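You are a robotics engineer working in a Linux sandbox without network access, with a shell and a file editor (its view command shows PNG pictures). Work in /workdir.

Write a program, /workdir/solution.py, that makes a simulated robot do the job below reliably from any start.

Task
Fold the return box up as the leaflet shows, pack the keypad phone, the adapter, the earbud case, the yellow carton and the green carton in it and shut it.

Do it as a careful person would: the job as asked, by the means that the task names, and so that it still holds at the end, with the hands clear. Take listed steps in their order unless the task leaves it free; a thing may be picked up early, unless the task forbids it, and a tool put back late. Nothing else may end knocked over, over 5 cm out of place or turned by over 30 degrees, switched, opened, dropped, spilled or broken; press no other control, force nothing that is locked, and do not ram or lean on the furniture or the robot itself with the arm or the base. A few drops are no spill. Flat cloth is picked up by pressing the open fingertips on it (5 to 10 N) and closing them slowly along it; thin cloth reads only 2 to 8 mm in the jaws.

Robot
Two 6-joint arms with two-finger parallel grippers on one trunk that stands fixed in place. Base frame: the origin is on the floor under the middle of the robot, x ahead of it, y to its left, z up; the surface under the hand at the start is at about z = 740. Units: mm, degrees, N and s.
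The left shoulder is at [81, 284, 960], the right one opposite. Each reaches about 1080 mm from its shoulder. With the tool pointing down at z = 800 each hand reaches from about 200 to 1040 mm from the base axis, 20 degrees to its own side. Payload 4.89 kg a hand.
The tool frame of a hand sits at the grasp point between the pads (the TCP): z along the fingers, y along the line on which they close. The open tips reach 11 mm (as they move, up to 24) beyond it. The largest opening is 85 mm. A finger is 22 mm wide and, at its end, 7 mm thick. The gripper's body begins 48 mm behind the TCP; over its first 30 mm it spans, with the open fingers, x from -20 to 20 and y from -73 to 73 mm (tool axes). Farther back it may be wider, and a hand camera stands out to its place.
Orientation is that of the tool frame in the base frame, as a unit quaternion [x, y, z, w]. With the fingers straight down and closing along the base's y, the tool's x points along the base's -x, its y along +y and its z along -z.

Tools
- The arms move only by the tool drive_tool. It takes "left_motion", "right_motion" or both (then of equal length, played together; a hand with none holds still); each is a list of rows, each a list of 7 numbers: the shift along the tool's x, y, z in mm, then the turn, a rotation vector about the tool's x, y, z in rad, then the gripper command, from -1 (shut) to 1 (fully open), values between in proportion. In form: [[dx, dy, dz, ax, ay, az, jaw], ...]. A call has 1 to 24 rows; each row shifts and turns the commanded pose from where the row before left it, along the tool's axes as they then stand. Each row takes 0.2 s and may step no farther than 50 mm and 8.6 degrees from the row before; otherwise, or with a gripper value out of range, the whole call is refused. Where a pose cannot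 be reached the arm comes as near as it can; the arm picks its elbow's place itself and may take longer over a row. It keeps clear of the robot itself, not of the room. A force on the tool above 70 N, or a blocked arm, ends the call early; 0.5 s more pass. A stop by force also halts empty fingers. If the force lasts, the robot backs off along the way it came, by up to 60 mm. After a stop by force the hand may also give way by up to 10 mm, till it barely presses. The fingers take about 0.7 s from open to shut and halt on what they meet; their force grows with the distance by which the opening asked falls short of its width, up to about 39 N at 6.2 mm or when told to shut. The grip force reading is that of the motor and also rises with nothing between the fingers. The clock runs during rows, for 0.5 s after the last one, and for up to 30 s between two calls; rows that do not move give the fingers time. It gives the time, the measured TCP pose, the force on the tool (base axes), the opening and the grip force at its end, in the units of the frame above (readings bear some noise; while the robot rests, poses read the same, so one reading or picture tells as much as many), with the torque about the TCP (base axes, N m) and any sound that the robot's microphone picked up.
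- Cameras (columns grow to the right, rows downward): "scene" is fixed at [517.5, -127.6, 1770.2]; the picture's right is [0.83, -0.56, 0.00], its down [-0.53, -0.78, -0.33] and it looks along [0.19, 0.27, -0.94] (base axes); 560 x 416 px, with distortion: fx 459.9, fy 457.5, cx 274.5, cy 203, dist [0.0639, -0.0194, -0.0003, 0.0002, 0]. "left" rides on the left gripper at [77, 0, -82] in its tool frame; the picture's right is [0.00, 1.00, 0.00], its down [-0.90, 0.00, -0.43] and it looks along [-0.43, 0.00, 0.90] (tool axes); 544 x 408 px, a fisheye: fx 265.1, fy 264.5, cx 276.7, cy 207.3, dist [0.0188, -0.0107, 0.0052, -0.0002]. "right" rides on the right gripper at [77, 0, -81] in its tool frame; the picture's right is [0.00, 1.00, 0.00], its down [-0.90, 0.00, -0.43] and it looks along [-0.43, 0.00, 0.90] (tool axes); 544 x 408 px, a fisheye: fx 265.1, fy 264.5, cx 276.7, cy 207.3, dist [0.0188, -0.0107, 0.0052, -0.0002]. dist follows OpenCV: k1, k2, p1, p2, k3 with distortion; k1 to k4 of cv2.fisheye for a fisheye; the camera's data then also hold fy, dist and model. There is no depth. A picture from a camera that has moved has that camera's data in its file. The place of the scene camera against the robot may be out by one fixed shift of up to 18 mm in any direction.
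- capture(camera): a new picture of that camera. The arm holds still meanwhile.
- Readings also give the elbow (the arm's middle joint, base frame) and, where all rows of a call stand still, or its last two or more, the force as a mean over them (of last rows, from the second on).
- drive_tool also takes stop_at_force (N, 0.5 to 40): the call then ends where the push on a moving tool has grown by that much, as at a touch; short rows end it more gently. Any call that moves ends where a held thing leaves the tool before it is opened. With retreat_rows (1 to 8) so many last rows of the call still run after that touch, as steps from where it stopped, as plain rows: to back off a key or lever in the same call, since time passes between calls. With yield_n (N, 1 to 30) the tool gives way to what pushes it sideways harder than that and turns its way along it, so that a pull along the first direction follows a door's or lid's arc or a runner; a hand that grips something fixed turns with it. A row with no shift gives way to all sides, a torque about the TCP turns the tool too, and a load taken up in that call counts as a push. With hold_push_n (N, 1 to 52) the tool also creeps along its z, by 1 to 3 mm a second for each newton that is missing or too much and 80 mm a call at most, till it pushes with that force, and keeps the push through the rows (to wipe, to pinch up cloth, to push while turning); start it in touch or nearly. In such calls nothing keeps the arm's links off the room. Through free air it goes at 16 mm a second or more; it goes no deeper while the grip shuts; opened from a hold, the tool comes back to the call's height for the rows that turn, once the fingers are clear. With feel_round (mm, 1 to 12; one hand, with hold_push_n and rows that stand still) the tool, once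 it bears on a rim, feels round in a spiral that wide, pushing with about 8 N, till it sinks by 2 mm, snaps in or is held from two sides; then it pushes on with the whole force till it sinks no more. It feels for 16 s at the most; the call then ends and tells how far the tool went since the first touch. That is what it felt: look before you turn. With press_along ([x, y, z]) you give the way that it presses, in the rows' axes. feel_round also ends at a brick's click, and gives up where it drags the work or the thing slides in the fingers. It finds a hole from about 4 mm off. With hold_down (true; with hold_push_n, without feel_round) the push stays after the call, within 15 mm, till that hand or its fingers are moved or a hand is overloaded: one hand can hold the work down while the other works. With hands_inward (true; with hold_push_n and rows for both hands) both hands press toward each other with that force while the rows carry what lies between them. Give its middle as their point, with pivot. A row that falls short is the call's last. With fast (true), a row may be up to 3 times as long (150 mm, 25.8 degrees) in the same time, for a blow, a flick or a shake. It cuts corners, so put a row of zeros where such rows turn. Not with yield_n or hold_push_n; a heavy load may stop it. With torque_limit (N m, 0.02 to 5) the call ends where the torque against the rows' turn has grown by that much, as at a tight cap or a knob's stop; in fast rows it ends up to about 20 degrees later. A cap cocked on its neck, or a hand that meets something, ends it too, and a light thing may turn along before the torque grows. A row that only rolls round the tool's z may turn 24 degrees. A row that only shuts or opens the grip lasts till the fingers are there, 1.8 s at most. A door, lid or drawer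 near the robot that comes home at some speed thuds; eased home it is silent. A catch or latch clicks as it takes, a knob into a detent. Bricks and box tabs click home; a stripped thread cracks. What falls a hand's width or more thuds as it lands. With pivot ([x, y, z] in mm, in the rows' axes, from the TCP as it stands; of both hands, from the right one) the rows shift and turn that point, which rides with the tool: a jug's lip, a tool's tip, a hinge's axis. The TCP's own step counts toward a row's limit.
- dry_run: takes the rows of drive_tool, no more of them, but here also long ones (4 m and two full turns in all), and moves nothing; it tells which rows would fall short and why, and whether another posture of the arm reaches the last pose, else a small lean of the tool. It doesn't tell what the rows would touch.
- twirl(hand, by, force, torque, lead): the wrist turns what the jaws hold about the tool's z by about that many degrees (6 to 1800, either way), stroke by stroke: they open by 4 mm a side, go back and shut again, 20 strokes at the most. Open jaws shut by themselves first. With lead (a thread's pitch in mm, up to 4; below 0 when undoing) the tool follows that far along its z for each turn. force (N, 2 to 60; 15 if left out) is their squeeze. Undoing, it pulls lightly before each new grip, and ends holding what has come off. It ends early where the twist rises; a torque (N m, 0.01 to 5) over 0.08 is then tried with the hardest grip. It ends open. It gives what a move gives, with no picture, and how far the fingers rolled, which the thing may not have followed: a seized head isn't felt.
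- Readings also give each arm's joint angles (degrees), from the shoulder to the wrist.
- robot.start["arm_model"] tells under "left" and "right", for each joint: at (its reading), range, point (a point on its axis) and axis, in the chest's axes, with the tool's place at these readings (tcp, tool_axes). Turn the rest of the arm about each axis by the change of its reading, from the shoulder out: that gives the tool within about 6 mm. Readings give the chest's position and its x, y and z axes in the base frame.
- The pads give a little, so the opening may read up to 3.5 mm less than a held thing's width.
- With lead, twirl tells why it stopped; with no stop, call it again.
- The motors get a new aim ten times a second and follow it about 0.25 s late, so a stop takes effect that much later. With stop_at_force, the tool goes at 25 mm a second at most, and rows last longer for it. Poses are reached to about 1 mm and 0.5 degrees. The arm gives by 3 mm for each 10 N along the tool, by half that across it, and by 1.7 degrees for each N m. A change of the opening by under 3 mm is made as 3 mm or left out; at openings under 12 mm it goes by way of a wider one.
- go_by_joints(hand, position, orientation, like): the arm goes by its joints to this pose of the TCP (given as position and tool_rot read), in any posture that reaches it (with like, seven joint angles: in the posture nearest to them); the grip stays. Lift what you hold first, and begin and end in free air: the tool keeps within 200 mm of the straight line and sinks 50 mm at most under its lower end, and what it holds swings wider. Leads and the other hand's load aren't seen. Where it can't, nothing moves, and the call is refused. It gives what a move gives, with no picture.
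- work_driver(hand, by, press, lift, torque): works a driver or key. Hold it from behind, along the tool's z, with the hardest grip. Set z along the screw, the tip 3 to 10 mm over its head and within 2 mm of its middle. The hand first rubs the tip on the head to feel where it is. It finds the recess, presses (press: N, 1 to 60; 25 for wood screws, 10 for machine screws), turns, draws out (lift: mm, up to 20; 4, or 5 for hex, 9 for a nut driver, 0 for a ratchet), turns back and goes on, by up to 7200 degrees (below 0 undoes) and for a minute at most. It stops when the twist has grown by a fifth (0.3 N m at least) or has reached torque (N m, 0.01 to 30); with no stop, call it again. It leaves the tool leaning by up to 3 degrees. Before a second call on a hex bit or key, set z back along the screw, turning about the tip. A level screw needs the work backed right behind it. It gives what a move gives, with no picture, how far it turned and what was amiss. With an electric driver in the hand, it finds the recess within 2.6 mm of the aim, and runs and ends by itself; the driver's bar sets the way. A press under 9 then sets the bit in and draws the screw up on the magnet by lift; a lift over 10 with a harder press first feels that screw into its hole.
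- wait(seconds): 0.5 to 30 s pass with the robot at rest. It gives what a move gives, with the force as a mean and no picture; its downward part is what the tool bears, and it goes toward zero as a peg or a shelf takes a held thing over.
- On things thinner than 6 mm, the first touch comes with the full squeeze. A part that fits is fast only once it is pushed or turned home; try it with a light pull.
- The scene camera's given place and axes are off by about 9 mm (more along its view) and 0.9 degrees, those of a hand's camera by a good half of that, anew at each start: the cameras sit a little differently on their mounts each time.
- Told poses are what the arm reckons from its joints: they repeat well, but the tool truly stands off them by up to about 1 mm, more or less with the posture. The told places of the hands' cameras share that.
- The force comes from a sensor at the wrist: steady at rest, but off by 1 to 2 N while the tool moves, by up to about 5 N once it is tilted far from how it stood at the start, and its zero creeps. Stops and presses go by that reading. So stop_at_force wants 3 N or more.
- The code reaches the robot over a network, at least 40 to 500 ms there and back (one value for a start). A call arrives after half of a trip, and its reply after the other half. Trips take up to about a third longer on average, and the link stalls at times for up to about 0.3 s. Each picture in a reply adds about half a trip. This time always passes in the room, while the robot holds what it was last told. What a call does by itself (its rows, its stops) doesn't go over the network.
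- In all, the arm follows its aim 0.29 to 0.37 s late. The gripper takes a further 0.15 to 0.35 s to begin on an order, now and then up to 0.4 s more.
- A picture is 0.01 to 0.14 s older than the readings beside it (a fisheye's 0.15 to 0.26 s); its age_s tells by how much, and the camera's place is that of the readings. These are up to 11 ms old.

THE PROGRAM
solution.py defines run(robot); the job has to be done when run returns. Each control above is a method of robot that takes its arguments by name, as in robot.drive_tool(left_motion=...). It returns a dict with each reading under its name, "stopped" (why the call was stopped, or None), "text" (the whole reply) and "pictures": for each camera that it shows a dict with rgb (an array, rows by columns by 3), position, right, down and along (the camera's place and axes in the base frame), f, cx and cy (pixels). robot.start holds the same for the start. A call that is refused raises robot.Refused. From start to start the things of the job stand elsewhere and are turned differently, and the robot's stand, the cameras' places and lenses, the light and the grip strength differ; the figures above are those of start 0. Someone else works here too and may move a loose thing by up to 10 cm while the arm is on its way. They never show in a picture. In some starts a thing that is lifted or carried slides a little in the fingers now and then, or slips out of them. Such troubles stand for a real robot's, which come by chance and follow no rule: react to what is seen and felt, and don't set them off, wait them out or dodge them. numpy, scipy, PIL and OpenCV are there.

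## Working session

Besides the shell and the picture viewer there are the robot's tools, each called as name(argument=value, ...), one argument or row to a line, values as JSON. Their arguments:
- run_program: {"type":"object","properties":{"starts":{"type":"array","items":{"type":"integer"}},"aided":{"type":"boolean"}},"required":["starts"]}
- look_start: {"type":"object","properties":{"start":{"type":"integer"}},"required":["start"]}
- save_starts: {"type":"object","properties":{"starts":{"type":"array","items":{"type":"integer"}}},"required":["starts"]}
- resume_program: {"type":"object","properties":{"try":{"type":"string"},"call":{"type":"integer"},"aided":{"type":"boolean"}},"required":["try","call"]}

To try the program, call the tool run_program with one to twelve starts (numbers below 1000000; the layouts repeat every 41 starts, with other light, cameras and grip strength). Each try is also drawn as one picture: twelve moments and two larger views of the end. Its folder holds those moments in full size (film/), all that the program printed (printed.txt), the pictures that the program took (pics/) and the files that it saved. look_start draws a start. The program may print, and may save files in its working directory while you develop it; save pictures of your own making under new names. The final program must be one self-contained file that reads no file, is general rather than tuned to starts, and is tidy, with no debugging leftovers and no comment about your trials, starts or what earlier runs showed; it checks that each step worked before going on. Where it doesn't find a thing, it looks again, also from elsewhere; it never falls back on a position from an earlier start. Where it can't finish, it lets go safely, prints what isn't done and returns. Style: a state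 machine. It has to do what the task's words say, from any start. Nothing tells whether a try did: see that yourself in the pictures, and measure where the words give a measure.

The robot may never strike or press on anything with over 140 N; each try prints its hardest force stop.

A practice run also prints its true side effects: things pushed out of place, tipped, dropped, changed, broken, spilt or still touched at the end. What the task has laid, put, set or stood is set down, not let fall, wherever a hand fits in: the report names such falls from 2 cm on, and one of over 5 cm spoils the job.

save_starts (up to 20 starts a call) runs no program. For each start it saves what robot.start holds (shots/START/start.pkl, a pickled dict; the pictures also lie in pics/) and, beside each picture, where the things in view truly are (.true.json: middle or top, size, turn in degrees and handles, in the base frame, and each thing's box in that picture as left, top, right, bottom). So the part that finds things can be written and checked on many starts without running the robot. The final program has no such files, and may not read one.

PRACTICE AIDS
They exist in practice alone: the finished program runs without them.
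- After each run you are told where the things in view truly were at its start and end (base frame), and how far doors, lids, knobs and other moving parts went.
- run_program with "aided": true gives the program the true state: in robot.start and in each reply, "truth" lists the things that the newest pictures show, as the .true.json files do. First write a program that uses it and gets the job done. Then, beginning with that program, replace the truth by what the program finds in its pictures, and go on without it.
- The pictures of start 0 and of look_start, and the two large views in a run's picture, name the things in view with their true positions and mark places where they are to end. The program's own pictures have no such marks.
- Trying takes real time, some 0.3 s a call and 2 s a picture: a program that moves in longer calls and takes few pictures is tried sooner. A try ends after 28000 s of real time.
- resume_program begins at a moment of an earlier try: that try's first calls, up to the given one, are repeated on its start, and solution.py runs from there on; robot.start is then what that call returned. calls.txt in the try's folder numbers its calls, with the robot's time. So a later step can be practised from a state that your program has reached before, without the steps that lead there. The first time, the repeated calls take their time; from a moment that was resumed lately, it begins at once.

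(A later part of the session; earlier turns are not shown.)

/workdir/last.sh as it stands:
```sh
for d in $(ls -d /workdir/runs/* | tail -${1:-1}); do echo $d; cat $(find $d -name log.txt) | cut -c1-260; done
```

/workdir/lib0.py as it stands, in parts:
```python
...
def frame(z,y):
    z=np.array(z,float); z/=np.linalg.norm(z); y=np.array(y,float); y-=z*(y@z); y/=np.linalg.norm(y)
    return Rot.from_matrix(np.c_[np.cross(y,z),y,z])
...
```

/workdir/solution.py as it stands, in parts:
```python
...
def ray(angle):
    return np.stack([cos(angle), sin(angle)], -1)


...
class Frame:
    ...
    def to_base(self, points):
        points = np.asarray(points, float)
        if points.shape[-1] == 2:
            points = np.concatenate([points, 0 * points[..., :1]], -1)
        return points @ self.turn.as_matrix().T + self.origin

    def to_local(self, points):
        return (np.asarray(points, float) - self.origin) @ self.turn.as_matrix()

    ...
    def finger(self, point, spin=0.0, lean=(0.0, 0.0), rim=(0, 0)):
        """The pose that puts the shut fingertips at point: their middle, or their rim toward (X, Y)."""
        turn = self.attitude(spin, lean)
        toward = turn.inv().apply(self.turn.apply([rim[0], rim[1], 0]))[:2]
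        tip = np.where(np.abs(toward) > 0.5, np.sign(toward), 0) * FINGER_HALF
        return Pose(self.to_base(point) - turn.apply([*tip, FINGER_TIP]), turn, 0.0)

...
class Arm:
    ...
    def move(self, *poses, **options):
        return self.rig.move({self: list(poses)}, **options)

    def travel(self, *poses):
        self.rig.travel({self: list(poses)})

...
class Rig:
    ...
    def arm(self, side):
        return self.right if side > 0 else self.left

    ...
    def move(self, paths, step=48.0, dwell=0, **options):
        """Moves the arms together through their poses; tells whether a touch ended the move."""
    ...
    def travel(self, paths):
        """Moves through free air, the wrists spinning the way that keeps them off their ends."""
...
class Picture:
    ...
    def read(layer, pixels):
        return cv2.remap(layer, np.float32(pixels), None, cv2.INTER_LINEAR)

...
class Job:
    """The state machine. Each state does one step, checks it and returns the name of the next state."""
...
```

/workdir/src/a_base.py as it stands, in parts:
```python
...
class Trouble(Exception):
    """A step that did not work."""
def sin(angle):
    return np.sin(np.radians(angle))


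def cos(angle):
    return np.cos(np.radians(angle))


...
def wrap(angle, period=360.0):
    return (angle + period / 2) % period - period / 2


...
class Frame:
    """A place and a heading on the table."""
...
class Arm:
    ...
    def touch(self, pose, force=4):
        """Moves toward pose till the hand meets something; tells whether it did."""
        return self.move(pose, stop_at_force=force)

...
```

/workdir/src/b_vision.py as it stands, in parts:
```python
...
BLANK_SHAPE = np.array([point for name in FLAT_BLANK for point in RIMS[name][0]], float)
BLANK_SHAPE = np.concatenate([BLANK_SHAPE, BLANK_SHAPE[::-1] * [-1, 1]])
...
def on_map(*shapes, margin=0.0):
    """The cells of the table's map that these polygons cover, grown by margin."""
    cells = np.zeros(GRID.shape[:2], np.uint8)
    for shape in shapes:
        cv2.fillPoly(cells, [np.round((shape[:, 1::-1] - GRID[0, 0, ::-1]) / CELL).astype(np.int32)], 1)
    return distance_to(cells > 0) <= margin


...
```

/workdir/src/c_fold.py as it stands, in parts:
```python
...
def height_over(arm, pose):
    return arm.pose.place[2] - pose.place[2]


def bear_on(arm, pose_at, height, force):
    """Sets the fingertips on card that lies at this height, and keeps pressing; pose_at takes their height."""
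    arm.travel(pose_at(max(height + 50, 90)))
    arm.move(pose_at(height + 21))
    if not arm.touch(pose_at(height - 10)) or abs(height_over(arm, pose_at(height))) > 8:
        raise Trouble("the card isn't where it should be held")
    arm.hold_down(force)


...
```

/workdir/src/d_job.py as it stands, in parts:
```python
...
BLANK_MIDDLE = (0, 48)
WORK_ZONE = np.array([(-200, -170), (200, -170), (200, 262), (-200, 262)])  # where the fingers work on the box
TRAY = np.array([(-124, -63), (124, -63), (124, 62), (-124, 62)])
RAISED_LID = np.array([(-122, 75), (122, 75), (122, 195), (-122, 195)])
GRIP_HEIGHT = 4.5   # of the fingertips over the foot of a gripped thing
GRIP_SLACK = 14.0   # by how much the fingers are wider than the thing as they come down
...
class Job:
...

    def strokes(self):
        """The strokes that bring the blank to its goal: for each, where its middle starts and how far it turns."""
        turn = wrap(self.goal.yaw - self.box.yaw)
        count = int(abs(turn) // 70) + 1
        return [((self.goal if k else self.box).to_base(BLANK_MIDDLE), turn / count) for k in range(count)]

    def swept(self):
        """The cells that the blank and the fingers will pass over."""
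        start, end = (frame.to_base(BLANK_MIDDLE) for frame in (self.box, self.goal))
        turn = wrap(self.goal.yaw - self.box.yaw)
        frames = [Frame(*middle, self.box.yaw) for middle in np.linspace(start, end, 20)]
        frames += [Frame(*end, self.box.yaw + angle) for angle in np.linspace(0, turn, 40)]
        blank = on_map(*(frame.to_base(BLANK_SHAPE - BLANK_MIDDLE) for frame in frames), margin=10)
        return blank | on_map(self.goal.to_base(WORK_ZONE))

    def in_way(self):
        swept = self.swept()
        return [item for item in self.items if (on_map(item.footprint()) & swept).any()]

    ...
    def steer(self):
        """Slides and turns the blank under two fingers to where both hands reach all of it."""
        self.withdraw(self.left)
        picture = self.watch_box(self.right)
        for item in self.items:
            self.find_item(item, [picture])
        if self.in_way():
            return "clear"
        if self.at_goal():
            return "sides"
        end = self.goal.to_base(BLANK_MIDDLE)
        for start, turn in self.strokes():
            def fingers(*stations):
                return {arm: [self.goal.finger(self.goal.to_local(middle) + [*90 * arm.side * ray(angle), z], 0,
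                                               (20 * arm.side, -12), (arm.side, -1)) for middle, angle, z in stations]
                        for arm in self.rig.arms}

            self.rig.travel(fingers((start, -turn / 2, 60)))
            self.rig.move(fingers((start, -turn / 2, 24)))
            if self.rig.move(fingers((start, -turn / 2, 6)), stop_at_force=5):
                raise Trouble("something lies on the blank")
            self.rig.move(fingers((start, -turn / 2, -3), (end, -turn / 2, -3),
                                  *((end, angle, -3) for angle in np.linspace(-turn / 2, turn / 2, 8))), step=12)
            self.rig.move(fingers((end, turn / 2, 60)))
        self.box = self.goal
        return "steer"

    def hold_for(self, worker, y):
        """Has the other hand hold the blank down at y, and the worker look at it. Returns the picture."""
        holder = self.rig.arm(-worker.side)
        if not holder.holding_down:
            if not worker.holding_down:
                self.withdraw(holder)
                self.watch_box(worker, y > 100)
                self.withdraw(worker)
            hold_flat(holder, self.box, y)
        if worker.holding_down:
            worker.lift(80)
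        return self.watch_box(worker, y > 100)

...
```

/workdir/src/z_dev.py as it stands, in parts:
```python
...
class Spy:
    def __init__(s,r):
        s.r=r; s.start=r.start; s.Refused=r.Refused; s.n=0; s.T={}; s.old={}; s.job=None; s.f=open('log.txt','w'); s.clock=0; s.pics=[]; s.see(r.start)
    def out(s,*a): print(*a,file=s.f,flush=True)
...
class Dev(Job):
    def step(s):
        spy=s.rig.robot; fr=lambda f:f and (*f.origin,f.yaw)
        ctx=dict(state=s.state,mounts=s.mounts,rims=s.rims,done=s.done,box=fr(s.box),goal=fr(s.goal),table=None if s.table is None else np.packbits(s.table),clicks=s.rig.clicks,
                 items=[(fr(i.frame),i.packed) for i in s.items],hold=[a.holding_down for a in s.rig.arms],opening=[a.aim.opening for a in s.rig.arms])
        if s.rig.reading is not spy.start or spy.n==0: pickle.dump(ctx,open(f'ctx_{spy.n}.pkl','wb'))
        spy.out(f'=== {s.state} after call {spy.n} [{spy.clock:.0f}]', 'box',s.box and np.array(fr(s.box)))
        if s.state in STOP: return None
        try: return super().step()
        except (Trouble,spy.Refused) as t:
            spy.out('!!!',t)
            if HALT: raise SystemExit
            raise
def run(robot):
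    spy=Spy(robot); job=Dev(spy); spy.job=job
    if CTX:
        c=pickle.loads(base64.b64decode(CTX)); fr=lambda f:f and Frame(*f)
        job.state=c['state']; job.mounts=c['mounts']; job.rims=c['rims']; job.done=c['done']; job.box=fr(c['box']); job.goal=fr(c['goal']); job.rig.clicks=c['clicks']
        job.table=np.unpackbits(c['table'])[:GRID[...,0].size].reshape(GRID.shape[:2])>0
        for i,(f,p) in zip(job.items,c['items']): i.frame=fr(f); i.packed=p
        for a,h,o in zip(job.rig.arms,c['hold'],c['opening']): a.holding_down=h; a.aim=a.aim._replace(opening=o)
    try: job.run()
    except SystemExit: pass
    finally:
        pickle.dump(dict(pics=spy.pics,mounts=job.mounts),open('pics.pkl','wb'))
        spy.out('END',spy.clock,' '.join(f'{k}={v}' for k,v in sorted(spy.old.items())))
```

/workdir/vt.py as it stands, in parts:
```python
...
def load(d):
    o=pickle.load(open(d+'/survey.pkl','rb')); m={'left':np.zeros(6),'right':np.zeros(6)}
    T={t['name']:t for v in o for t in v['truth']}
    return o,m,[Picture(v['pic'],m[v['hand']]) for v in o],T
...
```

```bash
cd /workdir && bash last.sh
```

```text
/workdir/runs/038_start0
=== clear after call 0 [0] box [744.9 21.6 740.0 -61.6]
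1 [69] pick  r[284.0 65.0 111.6] F[0.2 0.1 0.0] w51  
3 [69] look right0 
4 [72] pick  r[284.5 44.8 53.8] F[0.5 0.1 0.7] w51  
5 [74] pick  r[284.4 45.6 26.6] F[0.4 -0.2 0.9] w51  
6 [76] grip  r[284.4 45.6 26.9] F[0.4 -0.2 1.2] w37  
7 [78] carry  r[284.2 45.8 56.7] F[-0.1 0.2 0.3] w37  
8 [78] carry  r[310.8 7.5 56.7] F[0.4 0.6 0.3] w37  
9 [81] carry  r[310.9 7.9 27.0] F[0.1 0.3 1.3] w37 stopped in row 
10 [82] grip  r[310.9 7.9 27.0] F[0.2 0.2 0.5] w47  
11 [84] carry  r[311.1 8.0 111.5] F[0.3 0.2 0.0] w47  
=== clear after call 11 [84] box [744.9 21.6 740.0 -61.6]
=== steer after call 11 [84] box [744.9 21.6 740.0 -61.6]
12 [86] watch_box  r[69.9 10.2 203.7] F[0.1 -0.2 0.0] w0  
14 [86] look right1 
15 [91] steer  l[-88.1 75.5 86.5] F[-0.3 0.4 0.5] w0 r[90.6 30.6 86.9] F[-0.8 -0.8 -0.2] w0  
16 [93] steer  l[-84.9 75.9 51.1] F[-1.0 0.7 0.4] w0 r[92.0 30.4 50.4] F[-0.9 -0.6 -0.1] w0  
17 [95] steer  l[-85.5 75.6 32.7] F[-0.8 0.4 0.6] w0 r[92.1 29.9 32.1] F[-0.4 -0.8 0.5] w0  
18 [98] steer  l[-39.0 70.6 27.8] F[-4.3 -3.5 8.6] w0 r[98.4 -51.4 26.9] F[1.2 2.4 6.0] w0   box[18.7 -29.9]-0.5
19 [100] steer  l[-38.4 72.1 86.6] F[-0.7 0.5 0.3] w0 r[96.5 -53.0 85.8] F[-0.5 -0.4 -0.6] w0   box[18.7 -29.9]-0.5
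=== steer after call 19 [100] box [713.0 0.0 740.0 -90.0]
20 [101] lift  l[-88.7 76.7 107.1] F[-1.0 -0.2 0.3] w0   box[10.0 14.0]28.0
21 [102] withdraw  l[-88.6 76.7 184.8] F[-1.3 0.1 0.4] w0   box[10.0 14.0]28.0
22 [105] withdraw  l[-380.3 -153.7 240.5] F[0.4 0.1 0.3] w0   box[10.0 14.0]28.0
23 [106] watch_box  r[70.1 9.4 203.4] F[0.0 0.6 0.1] w0   box[10.0 14.0]28.0
24 [106] look   box[10.0 14.0]28.0
25 [106] look right2  box[10.0 14.0]28.0
26 [111] steer  l[-86.8 74.6 84.8] F[-1.0 -0.3 0.6] w0 r[92.5 30.5 86.4] F[-1.1 -1.3 0.4] w0  
27 [112] steer  l[-86.4 75.7 51.6] F[-0.8 0.6 0.8] w0 r[91.2 30.8 51.1] F[-0.3 -1.1 -0.3] w0  
28 [114] steer  l[-86.2 75.7 33.2] F[-0.9 0.7 0.6] w0 r[91.7 31.2 32.4] F[-0.6 -0.3 0.2] w0  
29 [115] steer  l[-80.0 65.7 29.8] F[0.2 0.8 2.5] w10 r[97.0 20.0 27.5] F[-0.7 -1.3 1.7] w0 stops so far: 1, the hardest at 70 N | stopped in row 5 (left hand): the force on the tool passed its limit at 70 N (the readings are from after the stop); the commande
!!! the arm was stopped: stopped in row 5 (left hand): the force on the tool passed its limit at 70 N (the readings are from after the stop); the commanded pose is now the measured one
END 115.2 
```

View /workdir/runs/038_start0/film.png

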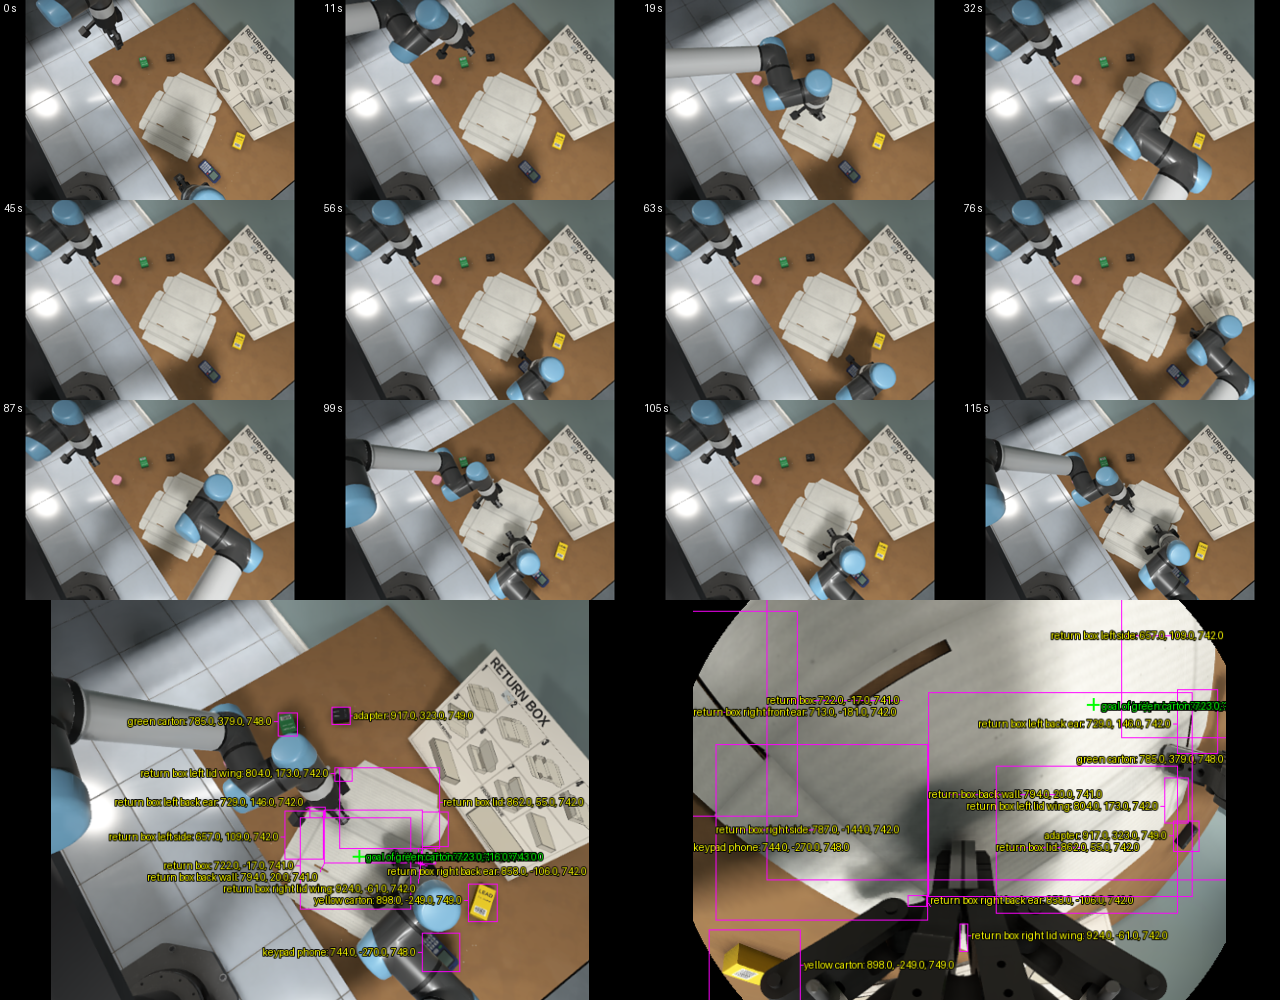

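```bash
cd /workdir && cat > build.py <<'E'
import sys,base64,glob
a=sys.argv[1:]
s=''.join(open(f'src/{n}.py').read() for n in ('a_base','b_vision','c_fold','d_job'))
if 'final' not in a:
    ctx=[x for x in a if x.endswith('.pkl')]
    s+=open('src/z_dev.py').read()+f"\nSTOP={[x[5:] for x in a if x.startswith('stop=')]!r}\nHALT={'halt' in a}\nCTX={base64.b64encode(open(ctx[0],'rb').read()) if ctx else None!r}\n"
    for x in a:
        if x.endswith('.py'): s+=open(x).read()
open('solution.py','w').write(s); compile(s,'solution.py','exec')
E
cat > e1.py <<'E'
def steer(self):
    B=self.box
    def fingers(*st):
        return {arm:[self.goal.finger(self.goal.to_local(B.to_base([*(142*arm.side*ray(a)+[dx,dy]),z]))) for dx,dy,a,z in st] for arm in self.rig.arms}
    self.rig.travel(fingers((0,0,0,60)))
    self.rig.move(fingers((0,0,0,20)))
    self.rig.move(fingers((0,0,0,5)),stop_at_force=5)
    self.rig.move(fingers((0,0,0,-1)),dwell=3)
    for a in (-4,-8,-16,-28):
        self.rig.move(fingers((0,0,a,-1)),step=6,dwell=3)
        self.rig.robot.capture(camera='scene')
    for dx,dy in ((10,0),(20,0),(20,-20),(0,-20)):
        self.rig.move(fingers((dx,dy,a,-1)),step=6,dwell=3)
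        self.rig.robot.capture(camera='scene')
    self.rig.move(fingers((dx,dy,a,60)))
Job.steer=steer
E
python build.py halt runs/038_start0/ctx_11.pkl e1.py; grep -n "" runs/038_start0/calls.txt | sed -n '38,54p' | cut -c1-120
```

```text
38:38 62.9 s drive_tool
39:39 64.2 s drive_tool
40:40 65.7 s drive_tool
41:41 69.4 s drive_tool
42:42 70.7 s wait
43:43 70.9 s capture
44:44 72.4 s drive_tool
45:45 74.3 s drive_tool
46:46 76.2 s drive_tool
47:47 77.5 s drive_tool
48:48 78.5 s drive_tool
49:49 81.0 s drive_tool
50:50 82.2 s drive_tool
51:51 83.7 s drive_tool
52:52 85.8 s drive_tool
53:53 87.0 s wait
54:54 87.4 s capture
```

```bash
cd /workdir && python - <<'E'
p='src/z_dev.py'; s=open(p).read()
s=s.replace("ctx=dict(state=s.state,","ctx=dict(n=spy.n,state=s.state,")
s=s.replace("job.state=c['state'];","spy.n=c.get('n',0); job.state=c['state'];")
s=s.replace("if s.rig.reading is not spy.start or spy.n==0: pickle","pickle")
s=s.replace("try: return super().step()","try:\n            r=super().step()\n            if s.state in LAST: raise SystemExit\n            return r")
open(p,'w').write(s)
p='build.py'; s=open(p).read()
s=s.replace("\\nHALT=","\\nLAST={[x[5:] for x in a if x.startswith('last=')]!r}\\nHALT=")
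open(p,'w').write(s)
import pickle
c=pickle.load(open('runs/038_start0/ctx_11.pkl','rb')); c['n']=51; pickle.dump(c,open('runs/038_start0/ctx_51.pkl','wb'))
E
python build.py halt last=steer runs/038_start0/ctx_51.pkl e1.py
```

```text
(no output)
```

resume_program(
  try="runs/038_start0",
  call=51,
  aided=true,
)

```text
start 0: the program ran to its end; ended at 112 s after 21 calls; force stops 0; side effects: none; picture: runs/039_start0/film.png
truly, at the start (base frame, mm): return box middle [745.0, 21.0, 741.0], turned -62.0 degrees; keypad phone middle [725.0, -237.0, 748.0], turned -172.0 degrees; return box inside top [747.0, 22.0, 743.0], turned -62.0 degrees; adapter middle [917.0, 323.0, 749.0], turned 62.0 degrees; earbud case middle [616.0, 369.0, 749.0], turned 32.0 degrees; yellow carton middle [919.0, -208.0, 749.0], turned -59.0 degrees; green carton middle [785.0, 379.0, 748.0], turned 162.0 degrees; return box right front ear middle [740.0, -143.0, 741.0], turned to 0.0 degrees (shut 90.0, open 0.0); return box inner wall middle [632.0, -40.0, 741.0], turned to -0.0 degrees (shut 90.0, open 0.0); return box wall top middle [653.0, -29.0, 741.0], turned to -0.0 degrees (shut 90.0, open 0.0); return box front wall middle [674.0, -18.0, 741.0], turned to -0.0 degrees (shut 90.0, open 0.0); return box right side middle [813.0, -104.0, 741.0], turned to 0.0 degrees (shut 90.0, open 0.0); return box left back ear middle [748.0, 184.0, 741.0], turned to 0.0 degrees (shut 90.0, open 0.0); return box left lid wing middle [823.0, 213.0, 741.0], turned to 0.0 degrees (shut 90.0, open 0.0); return box left side middle [677.0, 146.0, 741.0], turned to 0.0 degrees (shut 90.0, open 0.0); return box left front ear middle [605.0, 106.0, 741.0], turned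 to 0.0 degrees (shut 90.0, open 0.0)
truly, at the end (base frame, mm): return box middle [734.0, 17.0, 741.0], turned -68.0 degrees; keypad phone middle [744.0, -270.0, 748.0], turned -172.0 degrees; return box inside top [736.0, 18.0, 743.0], turned -68.0 degrees; adapter middle [917.0, 323.0, 749.0], turned 62.0 degrees; earbud case middle [616.0, 369.0, 749.0], turned 32.0 degrees; yellow carton middle [898.0, -249.0, 749.0], turned -59.0 degrees; green carton middle [785.0, 379.0, 748.0], turned 162.0 degrees; return box right front ear middle [712.0, -146.0, 742.0], turned to 0.1 degrees (shut 90.0, open 0.0); return box left back ear middle [754.0, 179.0, 742.0], turned to 0.1 degrees (shut 90.0, open 0.0); return box left side middle [680.0, 148.0, 742.0], turned to 0.0 degrees (shut 90.0, open 0.0); return box right side middle [789.0, -114.0, 741.0], turned to -0.0 degrees (shut 90.0, open 0.0); return box left lid wing middle [831.0, 200.0, 742.0], turned to 0.0 degrees (shut 90.0, open 0.0); return box left front ear middle [603.0, 116.0, 742.0], turned to 0.1 degrees (shut 90.0, open 0.0); return box front wall middle [659.0, -14.0, 742.0], turned to 0.0 degrees (shut 90.0, open 0.0); return box back wall middle [809.0, 48.0, 742.0], turned to 0.0 degrees (shut 90.0, open 0.0); return box wall top middle [637.0, -23.0, 742.0], turned to -0.0 degrees (shut 90.0, open 0.0)
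truly, parts that move: return box right front ear turns from 90 (shut) to 0 (open) degrees: 0 at the start, 0 to 0.1 on the way, 0.1 at the end; return box inner wall turns from 90 (shut) to 0 (open) degrees: -0 at the start, -0 to -0 on the way, -0 at the end; return box wall top turns from 90 (shut) to 0 (open) degrees: -0 at the start, -0 to -0 on the way, -0 at the end; return box front wall turns from 90 (shut) to 0 (open) degrees: -0 at the start, -0 to -0 on the way, 0 at the end; return box right side turns from 90 (shut) to 0 (open) degrees: 0 at the start, 0 to 0 on the way, -0 at the end; return box left back ear turns from 90 (shut) to 0 (open) degrees: 0 at the start, 0 to 0.1 on the way, 0.1 at the end; return box left lid wing turns from 90 (shut) to 0 (open) degrees: 0 at the start, 0 to 0 on the way, 0 at the end; return box left side turns from 90 (shut) to 0 (open) degrees: 0 at the start, 0 to 0 on the way, 0 at the end
```

```bash
cd /workdir && bash last.sh
```

```text
/workdir/runs/039_start0
=== steer after call 51 [0] box [744.9 21.6 740.0 -61.6]
52 [87] steer  l[-142.8 -0.5 84.8] F[-0.1 -0.2 -0.4] w0 r[141.6 0.9 84.7] F[0.6 -0.2 -0.1] w0  
53 [88] steer  l[-142.9 -0.1 44.1] F[-0.0 -0.2 0.5] w0 r[141.8 0.4 45.0] F[-0.0 -0.1 0.2] w0  
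54 [89] steer  l[-143.0 0.2 29.0] F[-0.1 -0.6 0.6] w0 r[142.0 -0.0 29.2] F[0.3 0.2 0.6] w0  
55 [91] steer  l[-143.1 0.1 27.0] F[-2.2 -2.1 9.4] w0 r[142.0 -0.0 26.2] F[-0.3 -1.6 6.4] w0  
56 [93] steer  l[-142.2 8.5 27.1] F[-0.7 -5.2 9.9] w0 r[141.3 -8.5 26.1] F[0.1 2.8 5.3] w0   box[1.0 0.7]-1.4
57 [93] steer scene0  box[1.0 0.7]-1.4
58 [95] steer  l[-140.8 18.6 27.1] F[-0.9 -5.7 8.6] w0 r[140.6 -18.6 26.0] F[0.1 3.0 5.0] w0   box[1.5 1.6]-3.4
59 [95] steer scene1  box[1.5 1.6]-3.4
60 [98] steer  l[-136.4 38.0 27.1] F[-0.9 -5.2 8.5] w0 r[136.5 -38.0 25.9] F[1.0 3.0 5.0] w0   box[1.5 1.6]-3.4
61 [98] steer scene2  box[1.5 1.6]-3.4
62 [101] steer  l[-125.8 65.6 27.2] F[-2.6 -5.2 10.2] w0 r[125.6 -65.9 26.3] F[1.2 3.2 6.2] w0   box[1.5 1.6]-6.4
63 [101] steer scene3  box[1.5 1.6]-6.4
64 [103] steer  l[-117.1 68.2 27.2] F[-5.7 -2.3 9.4] w0 r[133.3 -66.6 26.2] F[-3.4 0.0 6.9] w0   box[5.1 1.9]-6.4
65 [103] steer scene4  box[5.1 1.9]-6.4
66 [105] steer  l[-107.5 67.5 27.3] F[-5.8 -0.6 10.2] w0 r[144.3 -67.3 26.1] F[-3.5 -0.3 7.1] w0   box[10.9 2.2]-6.4
67 [105] steer scene5  box[10.9 2.2]-6.4
68 [108] steer  l[-105.8 49.5 27.1] F[-1.0 3.5 9.3] w0 r[145.2 -85.8 26.1] F[-0.5 4.1 6.8] w0   box[12.3 -10.0]-6.4
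69 [108] steer scene6  box[12.3 -10.0]-6.4
70 [111] steer  l[-123.9 47.0 27.3] F[4.4 0.1 8.8] w0 r[126.6 -86.6 26.2] F[4.1 -0.8 7.8] w0   box[-1.2 -11.8]-6.4
71 [111] steer scene7  box[-1.2 -11.8]-6.4
72 [112] steer  l[-125.8 46.6 83.5] F[-0.1 0.0 -0.6] w0 r[124.8 -87.5 83.6] F[0.1 0.5 -0.4] w0   box[-1.2 -11.8]-6.4
END 112.3 
```

```bash
cd /workdir && python - <<'E'
import json,glob,numpy as np
for s in range(41):
    T={}
    for f in glob.glob(f'shots/{s}/pics/*.true.json'):
        d=json.load(open(f)); d=d if isinstance(d,list) else d.get('things',d)
        for t in d: T[t['name']]=t
    b=T.get('return box'); l=T.get('return box leaflet')
    y=np.radians(b['yaw']); m=np.array(b['centre'][:2])+48*np.array([-np.sin(y),np.cos(y)])
    print(s,m.round().astype(int),b['yaw'],'leaf',l and (l['centre'][:2],l['yaw']),end=' | ' if s%2==0 else '\n')
E
```

```text
0 [787  44] -62.0 leaf None | 1 [705  29] -107.0 leaf None
2 [752 -35] -20.0 leaf None | 3 [ 821 -138] -104.0 leaf None
4 [812 -91] -85.0 leaf None | 5 [677 -74] 73.0 leaf None
6 [831 154] -84.0 leaf None | 7 [819 -29] -74.0 leaf None
8 [750   1] -71.0 leaf None | 9 [718 -75] -99.0 leaf None
10 [768 -61] -86.0 leaf None | 11 [727 -66] -65.0 leaf None
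12 [675 103] 154.0 leaf None | 13 [597 -49] 120.0 leaf None
14 [793 -11] -98.0 leaf None | 15 [742  69] -74.0 leaf None
16 [693  34] -108.0 leaf None | 17 [841 -17] -102.0 leaf None
18 [721 -67] -88.0 leaf None | 19 [831 -88] -88.0 leaf None
20 [828  -3] -101.0 leaf None | 21 [793  45] -89.0 leaf None
22 [793  26] -95.0 leaf None | 23 [775  24] 106.0 leaf None
24 [783 -88] -92.0 leaf None | 25 [ 747 -105] -89.0 leaf None
26 [717 -87] -100.0 leaf None | 27 [762   4] -102.0 leaf None
28 [823 -22] -69.0 leaf None | 29 [792  10] -76.0 leaf None
30 [667 -76] -104.0 leaf None | 31 [731 -60] -124.0 leaf None
32 [823 -84] -87.0 leaf None | 33 [733 -78] -86.0 leaf None
34 [715  39] -86.0 leaf None | 35 [710 115] -76.0 leaf None
36 [659 -18] -104.0 leaf None | 37 [667  -9] -82.0 leaf None
38 [ 696 -126] -74.0 leaf None | 39 [823  75] -75.0 leaf None
40 [ 803 -103] -74.0 leaf None | 
```

```bash
cd /workdir && python - <<'E'
p='src/d_job.py'; s=open(p).read()
a=s.index("    def strokes(self):"); b=s.index("    def in_way(self):")
s=s[:a]+'''    def course(self, turn):
        """The frames that the blank passes through: first to its goal, then round by turn about its middle."""
        start, end = (frame.to_base(BLANK_MIDDLE) for frame in (self.box, self.goal))
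        stations = [(middle, 0) for middle in np.linspace(start, end, 2 + int(np.linalg.norm(end - start) / 15))]
        stations += [(end, angle) for angle in np.linspace(0, turn, 2 + int(abs(turn) / 5))[1:]]
        return [Frame(*Frame(*middle, self.box.yaw + angle).to_base(np.negative(BLANK_MIDDLE)), self.box.yaw + angle)
                for middle, angle in stations]

    def swept(self):
        """The cells that the blank and the fingers will pass over."""
        course = self.course(wrap(self.goal.yaw - self.box.yaw))
        return (on_map(*(frame.to_base(BLANK_SHAPE) for frame in course), margin=14)
                | on_map(*(frame.to_base(WORK_ZONE) for frame in (course[0], self.goal))))

'''+s[b:]
a=s.index("        end = self.goal.to_base(BLANK_MIDDLE)\n        for start, turn"); b=s.index("    def hold_for")
s=s[:a]+'''        turn = wrap(self.goal.yaw - self.box.yaw)
        slants = {heading: wrap(heading - turn) for heading in range(0, 360, 90)}
        strokes = {heading: np.clip(turn, -STEER_SLANT - slant, STEER_SLANT - slant)
                   for heading, slant in slants.items() if abs(slant) <= STEER_SLANT}
        heading = max(strokes, key=lambda heading: abs(strokes[heading]))
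        course = self.course(strokes[heading])
        slide_blank(self.rig, course, heading)
        self.box = course[-1]
        return "steer"

'''+s[b:]
s=s.replace('''GRIP_HEIGHT = 4.5 ''','''STEER_SLANT = 52.0  # how far the line between the hands may turn from the base's y
GRIP_HEIGHT = 4.5 ''')
s=s.replace('"""Slides and turns the blank under two fingers to where both hands reach all of it."""','"""Slides and turns the blank to where both hands reach all of it."""')
s=s.replace("WORK_ZONE = np.array([(-200, -170), (200, -170), (200, 262), (-200, 262)])  # where the fingers work on the box",
"WORK_ZONE = np.array([(135, -180), (200, -110), (200, 200), (135, 280),  # where the fingers work on the box\n                      (-135, 280), (-200, 200), (-200, -110), (-135, -180)])")
open(p,'w').write(s)
p='src/c_fold.py'; s=open(p).read()
s=s.replace('''def bear_on(''','''def slide_blank(rig, course, heading):
    """Takes the flat blank lightly between a fingertip of each hand and guides it through the frames of course.

    heading is the way, in the box frame, from the left finger's edge to the right one's.
    """
    edges = {0: (161.8, 25), 90: (0, 246), 180: (-161.8, 25), 270: (0, -146.5)}
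    floors = dict.fromkeys(rig.arms, 0.0)

    def pose_at(arm, box, out, z):
        edge = Frame(*box.to_base(edges[(heading + 90 - 90 * arm.side) % 360]), box.yaw + heading)
        return edge.finger((out * arm.side, 0, floors[arm] + z), 0, (0, -12), (-arm.side, -1))

    def both(*stations):
        return {arm: [pose_at(arm, *station) for station in stations] for arm in rig.arms}

    first, last = course[0], course[-1]
    rig.travel(both((first, 9, 90), (first, 9, 30)))
    for arm in rig.arms:
        touched = arm.touch(pose_at(arm, first, 9, -4), 3)
        floors[arm] = height_over(arm, pose_at(arm, first, 9, 0)) if touched else -1.0
        if floors[arm] > 2.5:
            raise Trouble("something lies beside the blank's edge")
    rig.move(both((first, 9, -0.3), (first, -2, -0.3)), step=3, dwell=1)
    rig.move(both(*((box, -2, -0.3) for box in course)), dwell=2)
    rig.move(both((last, 3, -0.3), (last, 8, 2), (last, 8, 70)))


def bear_on(''')
open(p,'w').write(s)
E
python build.py halt stop=sides runs/038_start0/ctx_51.pkl
```

```text
(no output)
```

resume_program(
  try="runs/038_start0",
  call=51,
  aided=true,
)

```text
start 0: the program ran to its end; ended at 112 s after 15 calls; force stops 0; side effects: none; picture: runs/040_start0/film.png
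truly, at the start (base frame, mm): return box middle [745.0, 21.0, 741.0], turned -62.0 degrees; keypad phone middle [725.0, -237.0, 748.0], turned -172.0 degrees; return box inside top [747.0, 22.0, 743.0], turned -62.0 degrees; adapter middle [917.0, 323.0, 749.0], turned 62.0 degrees; earbud case middle [616.0, 369.0, 749.0], turned 32.0 degrees; yellow carton middle [919.0, -208.0, 749.0], turned -59.0 degrees; green carton middle [785.0, 379.0, 748.0], turned 162.0 degrees; return box right front ear middle [740.0, -143.0, 741.0], turned to 0.0 degrees (shut 90.0, open 0.0); return box inner wall middle [632.0, -40.0, 741.0], turned to -0.0 degrees (shut 90.0, open 0.0); return box wall top middle [653.0, -29.0, 741.0], turned to -0.0 degrees (shut 90.0, open 0.0); return box front wall middle [674.0, -18.0, 741.0], turned to -0.0 degrees (shut 90.0, open 0.0); return box right side middle [813.0, -104.0, 741.0], turned to 0.0 degrees (shut 90.0, open 0.0); return box left back ear middle [748.0, 184.0, 741.0], turned to 0.0 degrees (shut 90.0, open 0.0); return box left lid wing middle [823.0, 213.0, 741.0], turned to 0.0 degrees (shut 90.0, open 0.0); return box left side middle [677.0, 146.0, 741.0], turned to 0.0 degrees (shut 90.0, open 0.0); return box left front ear middle [605.0, 106.0, 741.0], turned to 0.0 degrees (shut 90.0, open 0.0)
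truly, at the end (base frame, mm): return box middle [713.0, 1.0, 742.0], turned -90.0 degrees; keypad phone middle [744.0, -270.0, 748.0], turned -172.0 degrees; return box inside top [715.0, 1.0, 743.0], turned -90.0 degrees; adapter middle [917.0, 323.0, 749.0], turned 62.0 degrees; earbud case middle [616.0, 369.0, 749.0], turned 32.0 degrees; yellow carton middle [898.0, -249.0, 749.0], turned -59.0 degrees; green carton middle [785.0, 379.0, 748.0], turned 162.0 degrees; return box right side middle [713.0, -142.0, 742.0], turned to 0.2 degrees (shut 90.0, open 0.0); return box back wall middle [794.0, 0.0, 742.0], turned to -0.0 degrees (shut 90.0, open 0.0); return box right back ear middle [793.0, -141.0, 742.0], turned to 0.1 degrees (shut 90.0, open 0.0); return box front wall middle [632.0, 1.0, 742.0], turned to 0.0 degrees (shut 90.0, open 0.0); return box right front ear middle [630.0, -141.0, 742.0], turned to 0.0 degrees (shut 90.0, open 0.0); return box wall top middle [608.0, 1.0, 741.0], turned to -0.0 degrees (shut 90.0, open 0.0); return box inner wall middle [584.0, 1.0, 741.0], turned to -0.0 degrees (shut 90.0, open 0.0); return box right lid wing middle [872.0, -132.0, 742.0], turned to 0.0 degrees (shut 90.0, open 0.0); return box lid middle [870.0, 0.0, 742.0], turned to 0.1 degrees (shut 90.0, open 0.0)
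truly, parts that move: return box right front ear turns from 90 (shut) to 0 (open) degrees: 0 at the start, 0 to 0 on the way, 0 at the end; return box inner wall turns from 90 (shut) to 0 (open) degrees: -0 at the start, -0 to -0 on the way, -0 at the end; return box wall top turns from 90 (shut) to 0 (open) degrees: -0 at the start, -0 to -0 on the way, -0 at the end; return box front wall turns from 90 (shut) to 0 (open) degrees: -0 at the start, -0 to -0 on the way, 0 at the end; return box right side turns from 90 (shut) to 0 (open) degrees: 0 at the start, 0 to 0.2 on the way, 0.2 at the end; return box left back ear turns from 90 (shut) to 0 (open) degrees: 0 at the start, 0 to 0.1 on the way, 0.1 at the end; return box left lid wing turns from 90 (shut) to 0 (open) degrees: 0 at the start, 0 to 0.1 on the way, 0.1 at the end; return box left side turns from 90 (shut) to 0 (open) degrees: 0 at the start, 0 to 0 on the way, 0 at the end
The box is folded, packed and shut.
```

```bash
cd /workdir && bash last.sh
```

```text
/workdir/runs/040_start0
=== steer after call 51 [0] box [744.9 21.6 740.0 -61.6]
52 [86] watch_box  r[69.4 11.2 204.6] F[0.5 -0.4 0.3] w0  
54 [86] look right0 
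55 [92] slide_blank  l[-178.6 30.0 55.5] F[0.5 -0.3 -0.6] w0 r[177.9 30.8 55.8] F[0.1 -0.0 0.4] w0  
56 [94] slide_blank  l[-178.0 30.6 26.0] F[0.2 0.4 0.9] w0 stopped in row 
57 [96] slide_blank  r[177.7 30.9 25.0] F[-0.1 0.3 1.1] w0 stopped in row 
58 [98] slide_blank  l[-168.4 30.7 26.1] F[-3.9 -0.9 2.0] w0 r[167.7 30.5 24.9] F[3.7 -0.2 0.0] w0  
59 [102] slide_blank  l[-130.2 69.5 26.1] F[-3.1 1.0 0.7] w0 r[165.6 -91.2 25.6] F[4.1 -1.7 0.0] w0   box[3.2 -37.9]-28.5
60 [104] slide_blank  l[-137.8 73.7 96.4] F[-0.2 0.1 -1.1] w0 r[172.8 -95.2 94.8] F[0.5 -0.6 0.3] w0   box[2.3 -37.4]-28.5
=== steer after call 60 [104] box [713.0 0.0 740.0 -90.0]
61 [105] lift  l[-176.9 30.4 116.0] F[0.1 0.2 -0.5] w0  
62 [106] withdraw  l[-176.9 30.9 184.7] F[-0.1 0.4 -0.8] w0  
63 [108] withdraw  l[-379.9 -153.4 240.6] F[-0.2 -0.2 -0.3] w0  
64 [110] watch_box  r[69.6 9.7 204.4] F[0.6 0.4 -0.2] w0  
66 [110] look right1 
=== sides after call 66 [110] box [712.7 1.0 740.0 -90.1]
END 109.9 
```

```bash
cd /workdir && python - <<'E'
p='src/z_dev.py'; s=open(p).read()
s=s.replace("s.n=0; s.T","s.n=s.m=0; s.T")
s=s.replace("            s.n+=1\n","            s.n+=1\n            if name!='capture': s.m=s.n\n")
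s=s.replace("n=spy.n,state","n=spy.m,state").replace("ctx_{spy.n}","ctx_{spy.m}").replace("after call {spy.n}","after call {spy.m}").replace("spy.n=c.get('n',0)","spy.n=spy.m=c.get('n',0)")
open(p,'w').write(s)
import pickle
c=pickle.load(open('runs/040_start0/ctx_66.pkl','rb')); c['n']=65; pickle.dump(c,open('runs/040_start0/ctx_65.pkl','wb'))
E
python build.py halt runs/040_start0/ctx_65.pkl
```

```text
(no output)
```

resume_program(
  try="runs/040_start0",
  call=65,
  aided=true,
)

```text
start 0: the program ran to its end; ended at 245 s after 73 calls; force stops 0; side effects: return box is still touched; return box front is still touched; return box inner is still touched; picture: runs/041_start0/film.png
truly, at the start (base frame, mm): return box middle [745.0, 21.0, 741.0], turned -62.0 degrees; keypad phone middle [725.0, -237.0, 748.0], turned -172.0 degrees; return box inside top [747.0, 22.0, 743.0], turned -62.0 degrees; adapter middle [917.0, 323.0, 749.0], turned 62.0 degrees; earbud case middle [616.0, 369.0, 749.0], turned 32.0 degrees; yellow carton middle [919.0, -208.0, 749.0], turned -59.0 degrees; green carton middle [785.0, 379.0, 748.0], turned 162.0 degrees; return box right front ear middle [740.0, -143.0, 741.0], turned to 0.0 degrees (shut 90.0, open 0.0); return box inner wall middle [632.0, -40.0, 741.0], turned to -0.0 degrees (shut 90.0, open 0.0); return box wall top middle [653.0, -29.0, 741.0], turned to -0.0 degrees (shut 90.0, open 0.0); return box front wall middle [674.0, -18.0, 741.0], turned to -0.0 degrees (shut 90.0, open 0.0); return box right side middle [813.0, -104.0, 741.0], turned to 0.0 degrees (shut 90.0, open 0.0); return box left back ear middle [748.0, 184.0, 741.0], turned to 0.0 degrees (shut 90.0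, open 0.0); return box left lid wing middle [823.0, 213.0, 741.0], turned to 0.0 degrees (shut 90.0, open 0.0); return box left side middle [677.0, 146.0, 741.0], turned to 0.0 degrees (shut 90.0, open 0.0); return box left front ear middle [605.0, 106.0, 741.0], turned to 0.0 degrees (shut 90.0, open 0.0)
truly, at the end (base frame, mm): return box middle [718.0, 1.0, 741.0], turned -90.0 degrees; keypad phone middle [744.0, -270.0, 748.0], turned -172.0 degrees; return box inside top [719.0, 1.0, 743.0], turned -90.0 degrees; adapter middle [917.0, 323.0, 749.0], turned 62.0 degrees; earbud case middle [616.0, 369.0, 749.0], turned 32.0 degrees; yellow carton middle [898.0, -249.0, 749.0], turned -59.0 degrees; green carton middle [785.0, 379.0, 748.0], turned 162.0 degrees; return box wall top middle [656.0, 1.0, 781.0], turned to 119.3 degrees (shut 90.0, open 0.0); return box inner wall middle [676.0, 1.0, 770.0], turned to 5.5 degrees (shut 90.0, open 0.0); return box front wall middle [655.0, 1.0, 762.0], turned to 83.2 degrees (shut 90.0, open 0.0); return box left side middle [719.0, 125.0, 762.0], turned to 82.7 degrees (shut 90.0, open 0.0); return box back wall middle [799.0, 0.0, 741.0], turned to 0.3 degrees (shut 90.0, open 0.0); return box right side middle [717.0, -123.0, 762.0], turned to 82.8 degrees (shut 90.0, open 0.0); return box left back ear middle [794.0, 139.0, 760.0], turned to -39.0 degrees (shut 90.0, open 0.0); return box right front ear middle [642.0, -141.0, 759.0], turned to -46.4 degrees (shut 90.0, open 0.0); return box left front ear middle [644.0, 144.0, 759.0], turned to -46.3 degrees (shut 90.0, open 0.0)
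truly, parts that move: return box right front ear turns from 90 (shut) to 0 (open) degrees: 0 at the start, -78.1 to 0 on the way, -46.4 at the end; return box inner wall turns from 90 (shut) to 0 (open) degrees: -0 at the start, -0 to 13.1 on the way, 5.5 at the end; return box wall top turns from 90 (shut) to 0 (open) degrees: -0 at the start, -0 to 119.5 on the way, 119.3 at the end; return box front wall turns from 90 (shut) to 0 (open) degrees: -0 at the start, -0 to 91.3 on the way, 83.2 at the end; return box right side turns from 90 (shut) to 0 (open) degrees: 0 at the start, 0 to 160.5 on the way, 82.8 at the end; return box left back ear turns from 90 (shut) to 0 (open) degrees: 0 at the start, -77 to 0.2 on the way, -39 at the end; return box left lid wing turns from 90 (shut) to 0 (open) degrees: 0 at the start, 0 to 0.1 on the way, 0.1 at the end; return box left side turns from 90 (shut) to 0 (open) degrees: 0 at the start, 0 to 160.3 on the way, 82.7 at the end
```

```bash
cd /workdir && bash last.sh
```

```text
/workdir/runs/041_start0
=== sides after call 65 [0] box [712.7 1.0 740.0 -90.1]
66 [112] watch_box  r[70.5 10.3 204.4] F[0.4 0.2 0.2] w0  
68 [112] look right0 
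69 [117] withdraw  r[380.2 -153.1 240.4] F[-0.1 0.1 0.4] w0  
70 [119] bear_on  l[-53.7 11.3 114.8] F[-1.3 -0.5 0.5] w0  
71 [121] bear_on  l[-54.4 11.1 49.4] F[-1.3 -0.3 1.3] w0  
72 [123] bear_on  l[-54.5 11.3 27.2] F[-1.2 0.1 2.3] w0 stopped in row 
73 [125] hold_down  l[-54.7 11.1 25.7] F[-5.2 -9.1 36.5] w0  
74 [128] watch_box  r[69.9 9.9 204.6] F[0.5 0.0 0.4] w0  
76 [128] look right1 
77 [134] catch_edge  r[179.7 -0.0 93.4] F[-0.2 -0.1 0.5] w0  
78 [135] catch_edge  r[180.0 0.1 45.8] F[0.2 0.0 0.9] w0  
79 [138] catch_edge  r[180.8 -0.0 23.2] F[-0.4 -0.1 1.9] w0 stopped in row 
80 [139] catch_edge  r[176.3 0.4 23.3] F[2.6 -0.9 3.3] w0  
81 [140] catch_edge  r[174.3 0.5 23.5] F[11.6 -1.3 4.5] w0  
82 [144] fold_over  r[109.6 -0.2 47.3] F[10.2 -1.0 5.4] w0  RBE=-7 RFE=-7 RS=139
83 [147] hold_down  r[105.7 -0.1 41.5] F[1.5 -5.1 17.3] w0  RBE=-43 RFE=-43 RS=151
84 [147] crease_side  RBE=-78 RFE=-78 RS=160
85 [152] crease_side  r[155.2 -0.2 76.6] F[-0.4 0.4 0.1] w0  RBE=-41 RFE=-41 RS=92
86 [156] watch_box  r[69.7 10.3 194.0] F[-0.2 -0.1 0.1] w0  
88 [156] look right2 
89 [159] bear_on  r[54.3 10.5 114.7] F[-0.5 -0.7 -0.7] w0  
90 [160] bear_on  r[53.3 10.0 48.9] F[-0.5 -1.1 -0.8] w0  
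91 [162] bear_on  r[54.0 10.2 25.9] F[-1.2 -1.1 1.8] w0 stopped in row 
92 [165] hold_down  r[54.1 9.9 24.4] F[4.3 -11.5 38.4] w0  
93 [167] lift  l[-53.6 11.3 86.2] F[-0.9 -0.6 0.6] w0  
94 [168] watch_box  l[-70.6 8.8 204.1] F[-0.6 -0.3 -0.5] w0  
96 [168] look left3 
97 [173] catch_edge  l[-179.4 -0.0 93.9] F[0.3 -0.3 0.0] w0  
98 [174] catch_edge  l[-179.9 -0.3 45.4] F[-0.1 -0.2 0.2] w0  
99 [177] catch_edge  l[-180.1 -0.6 24.5] F[-1.3 -0.5 1.7] w0 stopped in row 
100 [178] catch_edge  l[-175.4 -0.2 24.3] F[-1.0 -0.7 1.0] w0  
101 [179] catch_edge  l[-172.1 -0.3 24.3] F[-5.9 -0.2 0.8] w0  
102 [180] catch_edge  l[-171.9 -0.3 24.4] F[-10.9 -1.3 1.4] w0  
103 [185] fold_over  l[-108.2 -0.0 48.8] F[-7.1 -0.9 3.6] w0  LBE=-4 LFE=-4 LS=137 box[2.0 1.1]0.1
104 [187] hold_down  l[-105.0 0.4 43.4] F[-1.5 -4.1 18.7] w0  LBE=-32 LFE=-32 LS=148 box[2.0 1.1]0.1
105 [187] crease_side  LBE=-77 LFE=-77 LS=160 box[2.0 1.1]0.1
106 [193] crease_side  l[-155.3 -1.6 75.9] F[0.1 -0.3 -0.6] w0  LBE=-39 LFE=-39 LS=91 box[2.0 1.1]0.1
107 [196] watch_box  l[-69.7 10.1 192.7] F[-0.3 -0.2 -0.4] w0   box[2.0 1.1]0.1
109 [196] look left4 
=== ears after call 108 [196] box [715.1 2.1 740.0 -90.2]
110 [199] watch_box  l[-69.6 9.7 204.0] F[-0.1 -0.3 -0.7] w0  
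112 [199] look left5 
113 [202] bear_on  l[-53.6 10.1 116.1] F[-0.8 -0.6 1.1] w0  
114 [203] bear_on  l[-53.2 9.9 48.5] F[-1.0 -0.1 0.5] w0  
115 [205] bear_on  l[-53.5 9.6 27.1] F[-2.3 -0.3 2.7] w0 stopped in row 
116 [208] hold_down  l[-53.5 9.8 25.7] F[-5.6 -12.6 39.5] w0  
117 [209] lift  r[53.8 8.5 85.9] F[0.0 -1.2 -0.7] w0  
118 [210] watch_box  r[69.9 9.9 204.7] F[-0.5 0.4 0.6] w0   box[1.9 0.7]0.1
119 [210] look   box[1.9 0.7]0.1
120 [210] look right6  box[1.9 0.7]0.1
=== front_wall after call 119 [210] box [715.8 1.3 740.0 -90.0]
121 [213] watch_box  r[70.4 10.2 203.1] F[0.7 0.0 0.1] w0  
123 [213] look right7 
124 [218] catch_edge  r[135.5 -136.0 94.7] F[0.1 0.6 0.8] w0  
125 [219] catch_edge  r[135.8 -136.2 46.8] F[0.1 0.3 1.1] w0  
126 [221] catch_edge  r[135.6 -136.0 23.4] F[-0.7 -0.2 2.7] w0 stopped in row 
127 [223] catch_edge  r[130.7 -136.4 23.3] F[1.6 -0.0 2.1] w0  
128 [224] catch_edge  r[128.4 -136.3 23.3] F[12.3 -1.1 2.8] w0  
129 [229] lift_by_edge  r[127.8 -66.7 94.7] F[12.4 -4.7 7.0] w0  FW=80 IW=5 LFE=-49 LS=89 RFE=-52 WT=7
130 [231] lift_by_edge  r[140.1 -108.9 125.1] F[0.4 0.1 0.7] w0  FW=38 IW=1 LFE=-39 LS=87 RFE=-41 RS=88 WT=1 box[0.3 0.8]-1.0
131 [233] roll_front_wall  r[40.7 -176.4 91.9] F[1.3 -0.5 1.9] w14   box[0.3 0.8]-1.0
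132 [234] roll_front_wall  r[40.0 -161.5 33.8] F[1.0 -1.0 1.4] w14   box[0.3 0.8]-1.0
133 [236] roll_front_wall  r[40.5 -63.4 63.5] F[1.3 -5.6 6.1] w40  FW=90 IW=13 LFE=-68 RFE=-71 WT=43
134 [238] roll_front_wall  r[40.6 -62.5 54.9] F[1.2 -1.2 8.9] w46  LFE=-66 LS=84 RFE=-66 RS=84 WT=51 box[0.3 1.8]-0.0
135 [240] roll_front_wall  r[40.4 -60.7 52.8] F[0.0 0.4 6.9] w38  FW=86 IW=11 LFE=-55 RFE=-54 WT=78 box[0.3 1.8]-1.0
136 [241] roll_front_wall  r[40.5 -58.1 51.5] F[1.1 -0.4 6.4] w36  LFE=-53 WT=90 box[0.3 1.8]-1.0
137 [242] roll_front_wall  r[40.4 -55.8 49.6] F[0.2 -1.2 6.2] w32  RFE=-51 WT=104 box[0.3 1.8]-1.0
138 [245] roll_front_wall  r[40.7 -53.7 48.0] F[-1.9 -2.1 2.7] w28 stopped in row 1 (right hand): the held thing left the tool; the commanded pose is now the measured one FW=83 IW=6 LFE=-46 RFE=-46 WT=120 box[0.3 1.8]-0.0
!!! the arm was stopped: stopped in row 1 (right hand): the held thing left the tool; the commanded pose is now the measured one
END 244.9 FW=83 IW=6 LBE=-39 LFE=-46 LS=84 RBE=-41 RFE=-46 RS=84 WT=120
```

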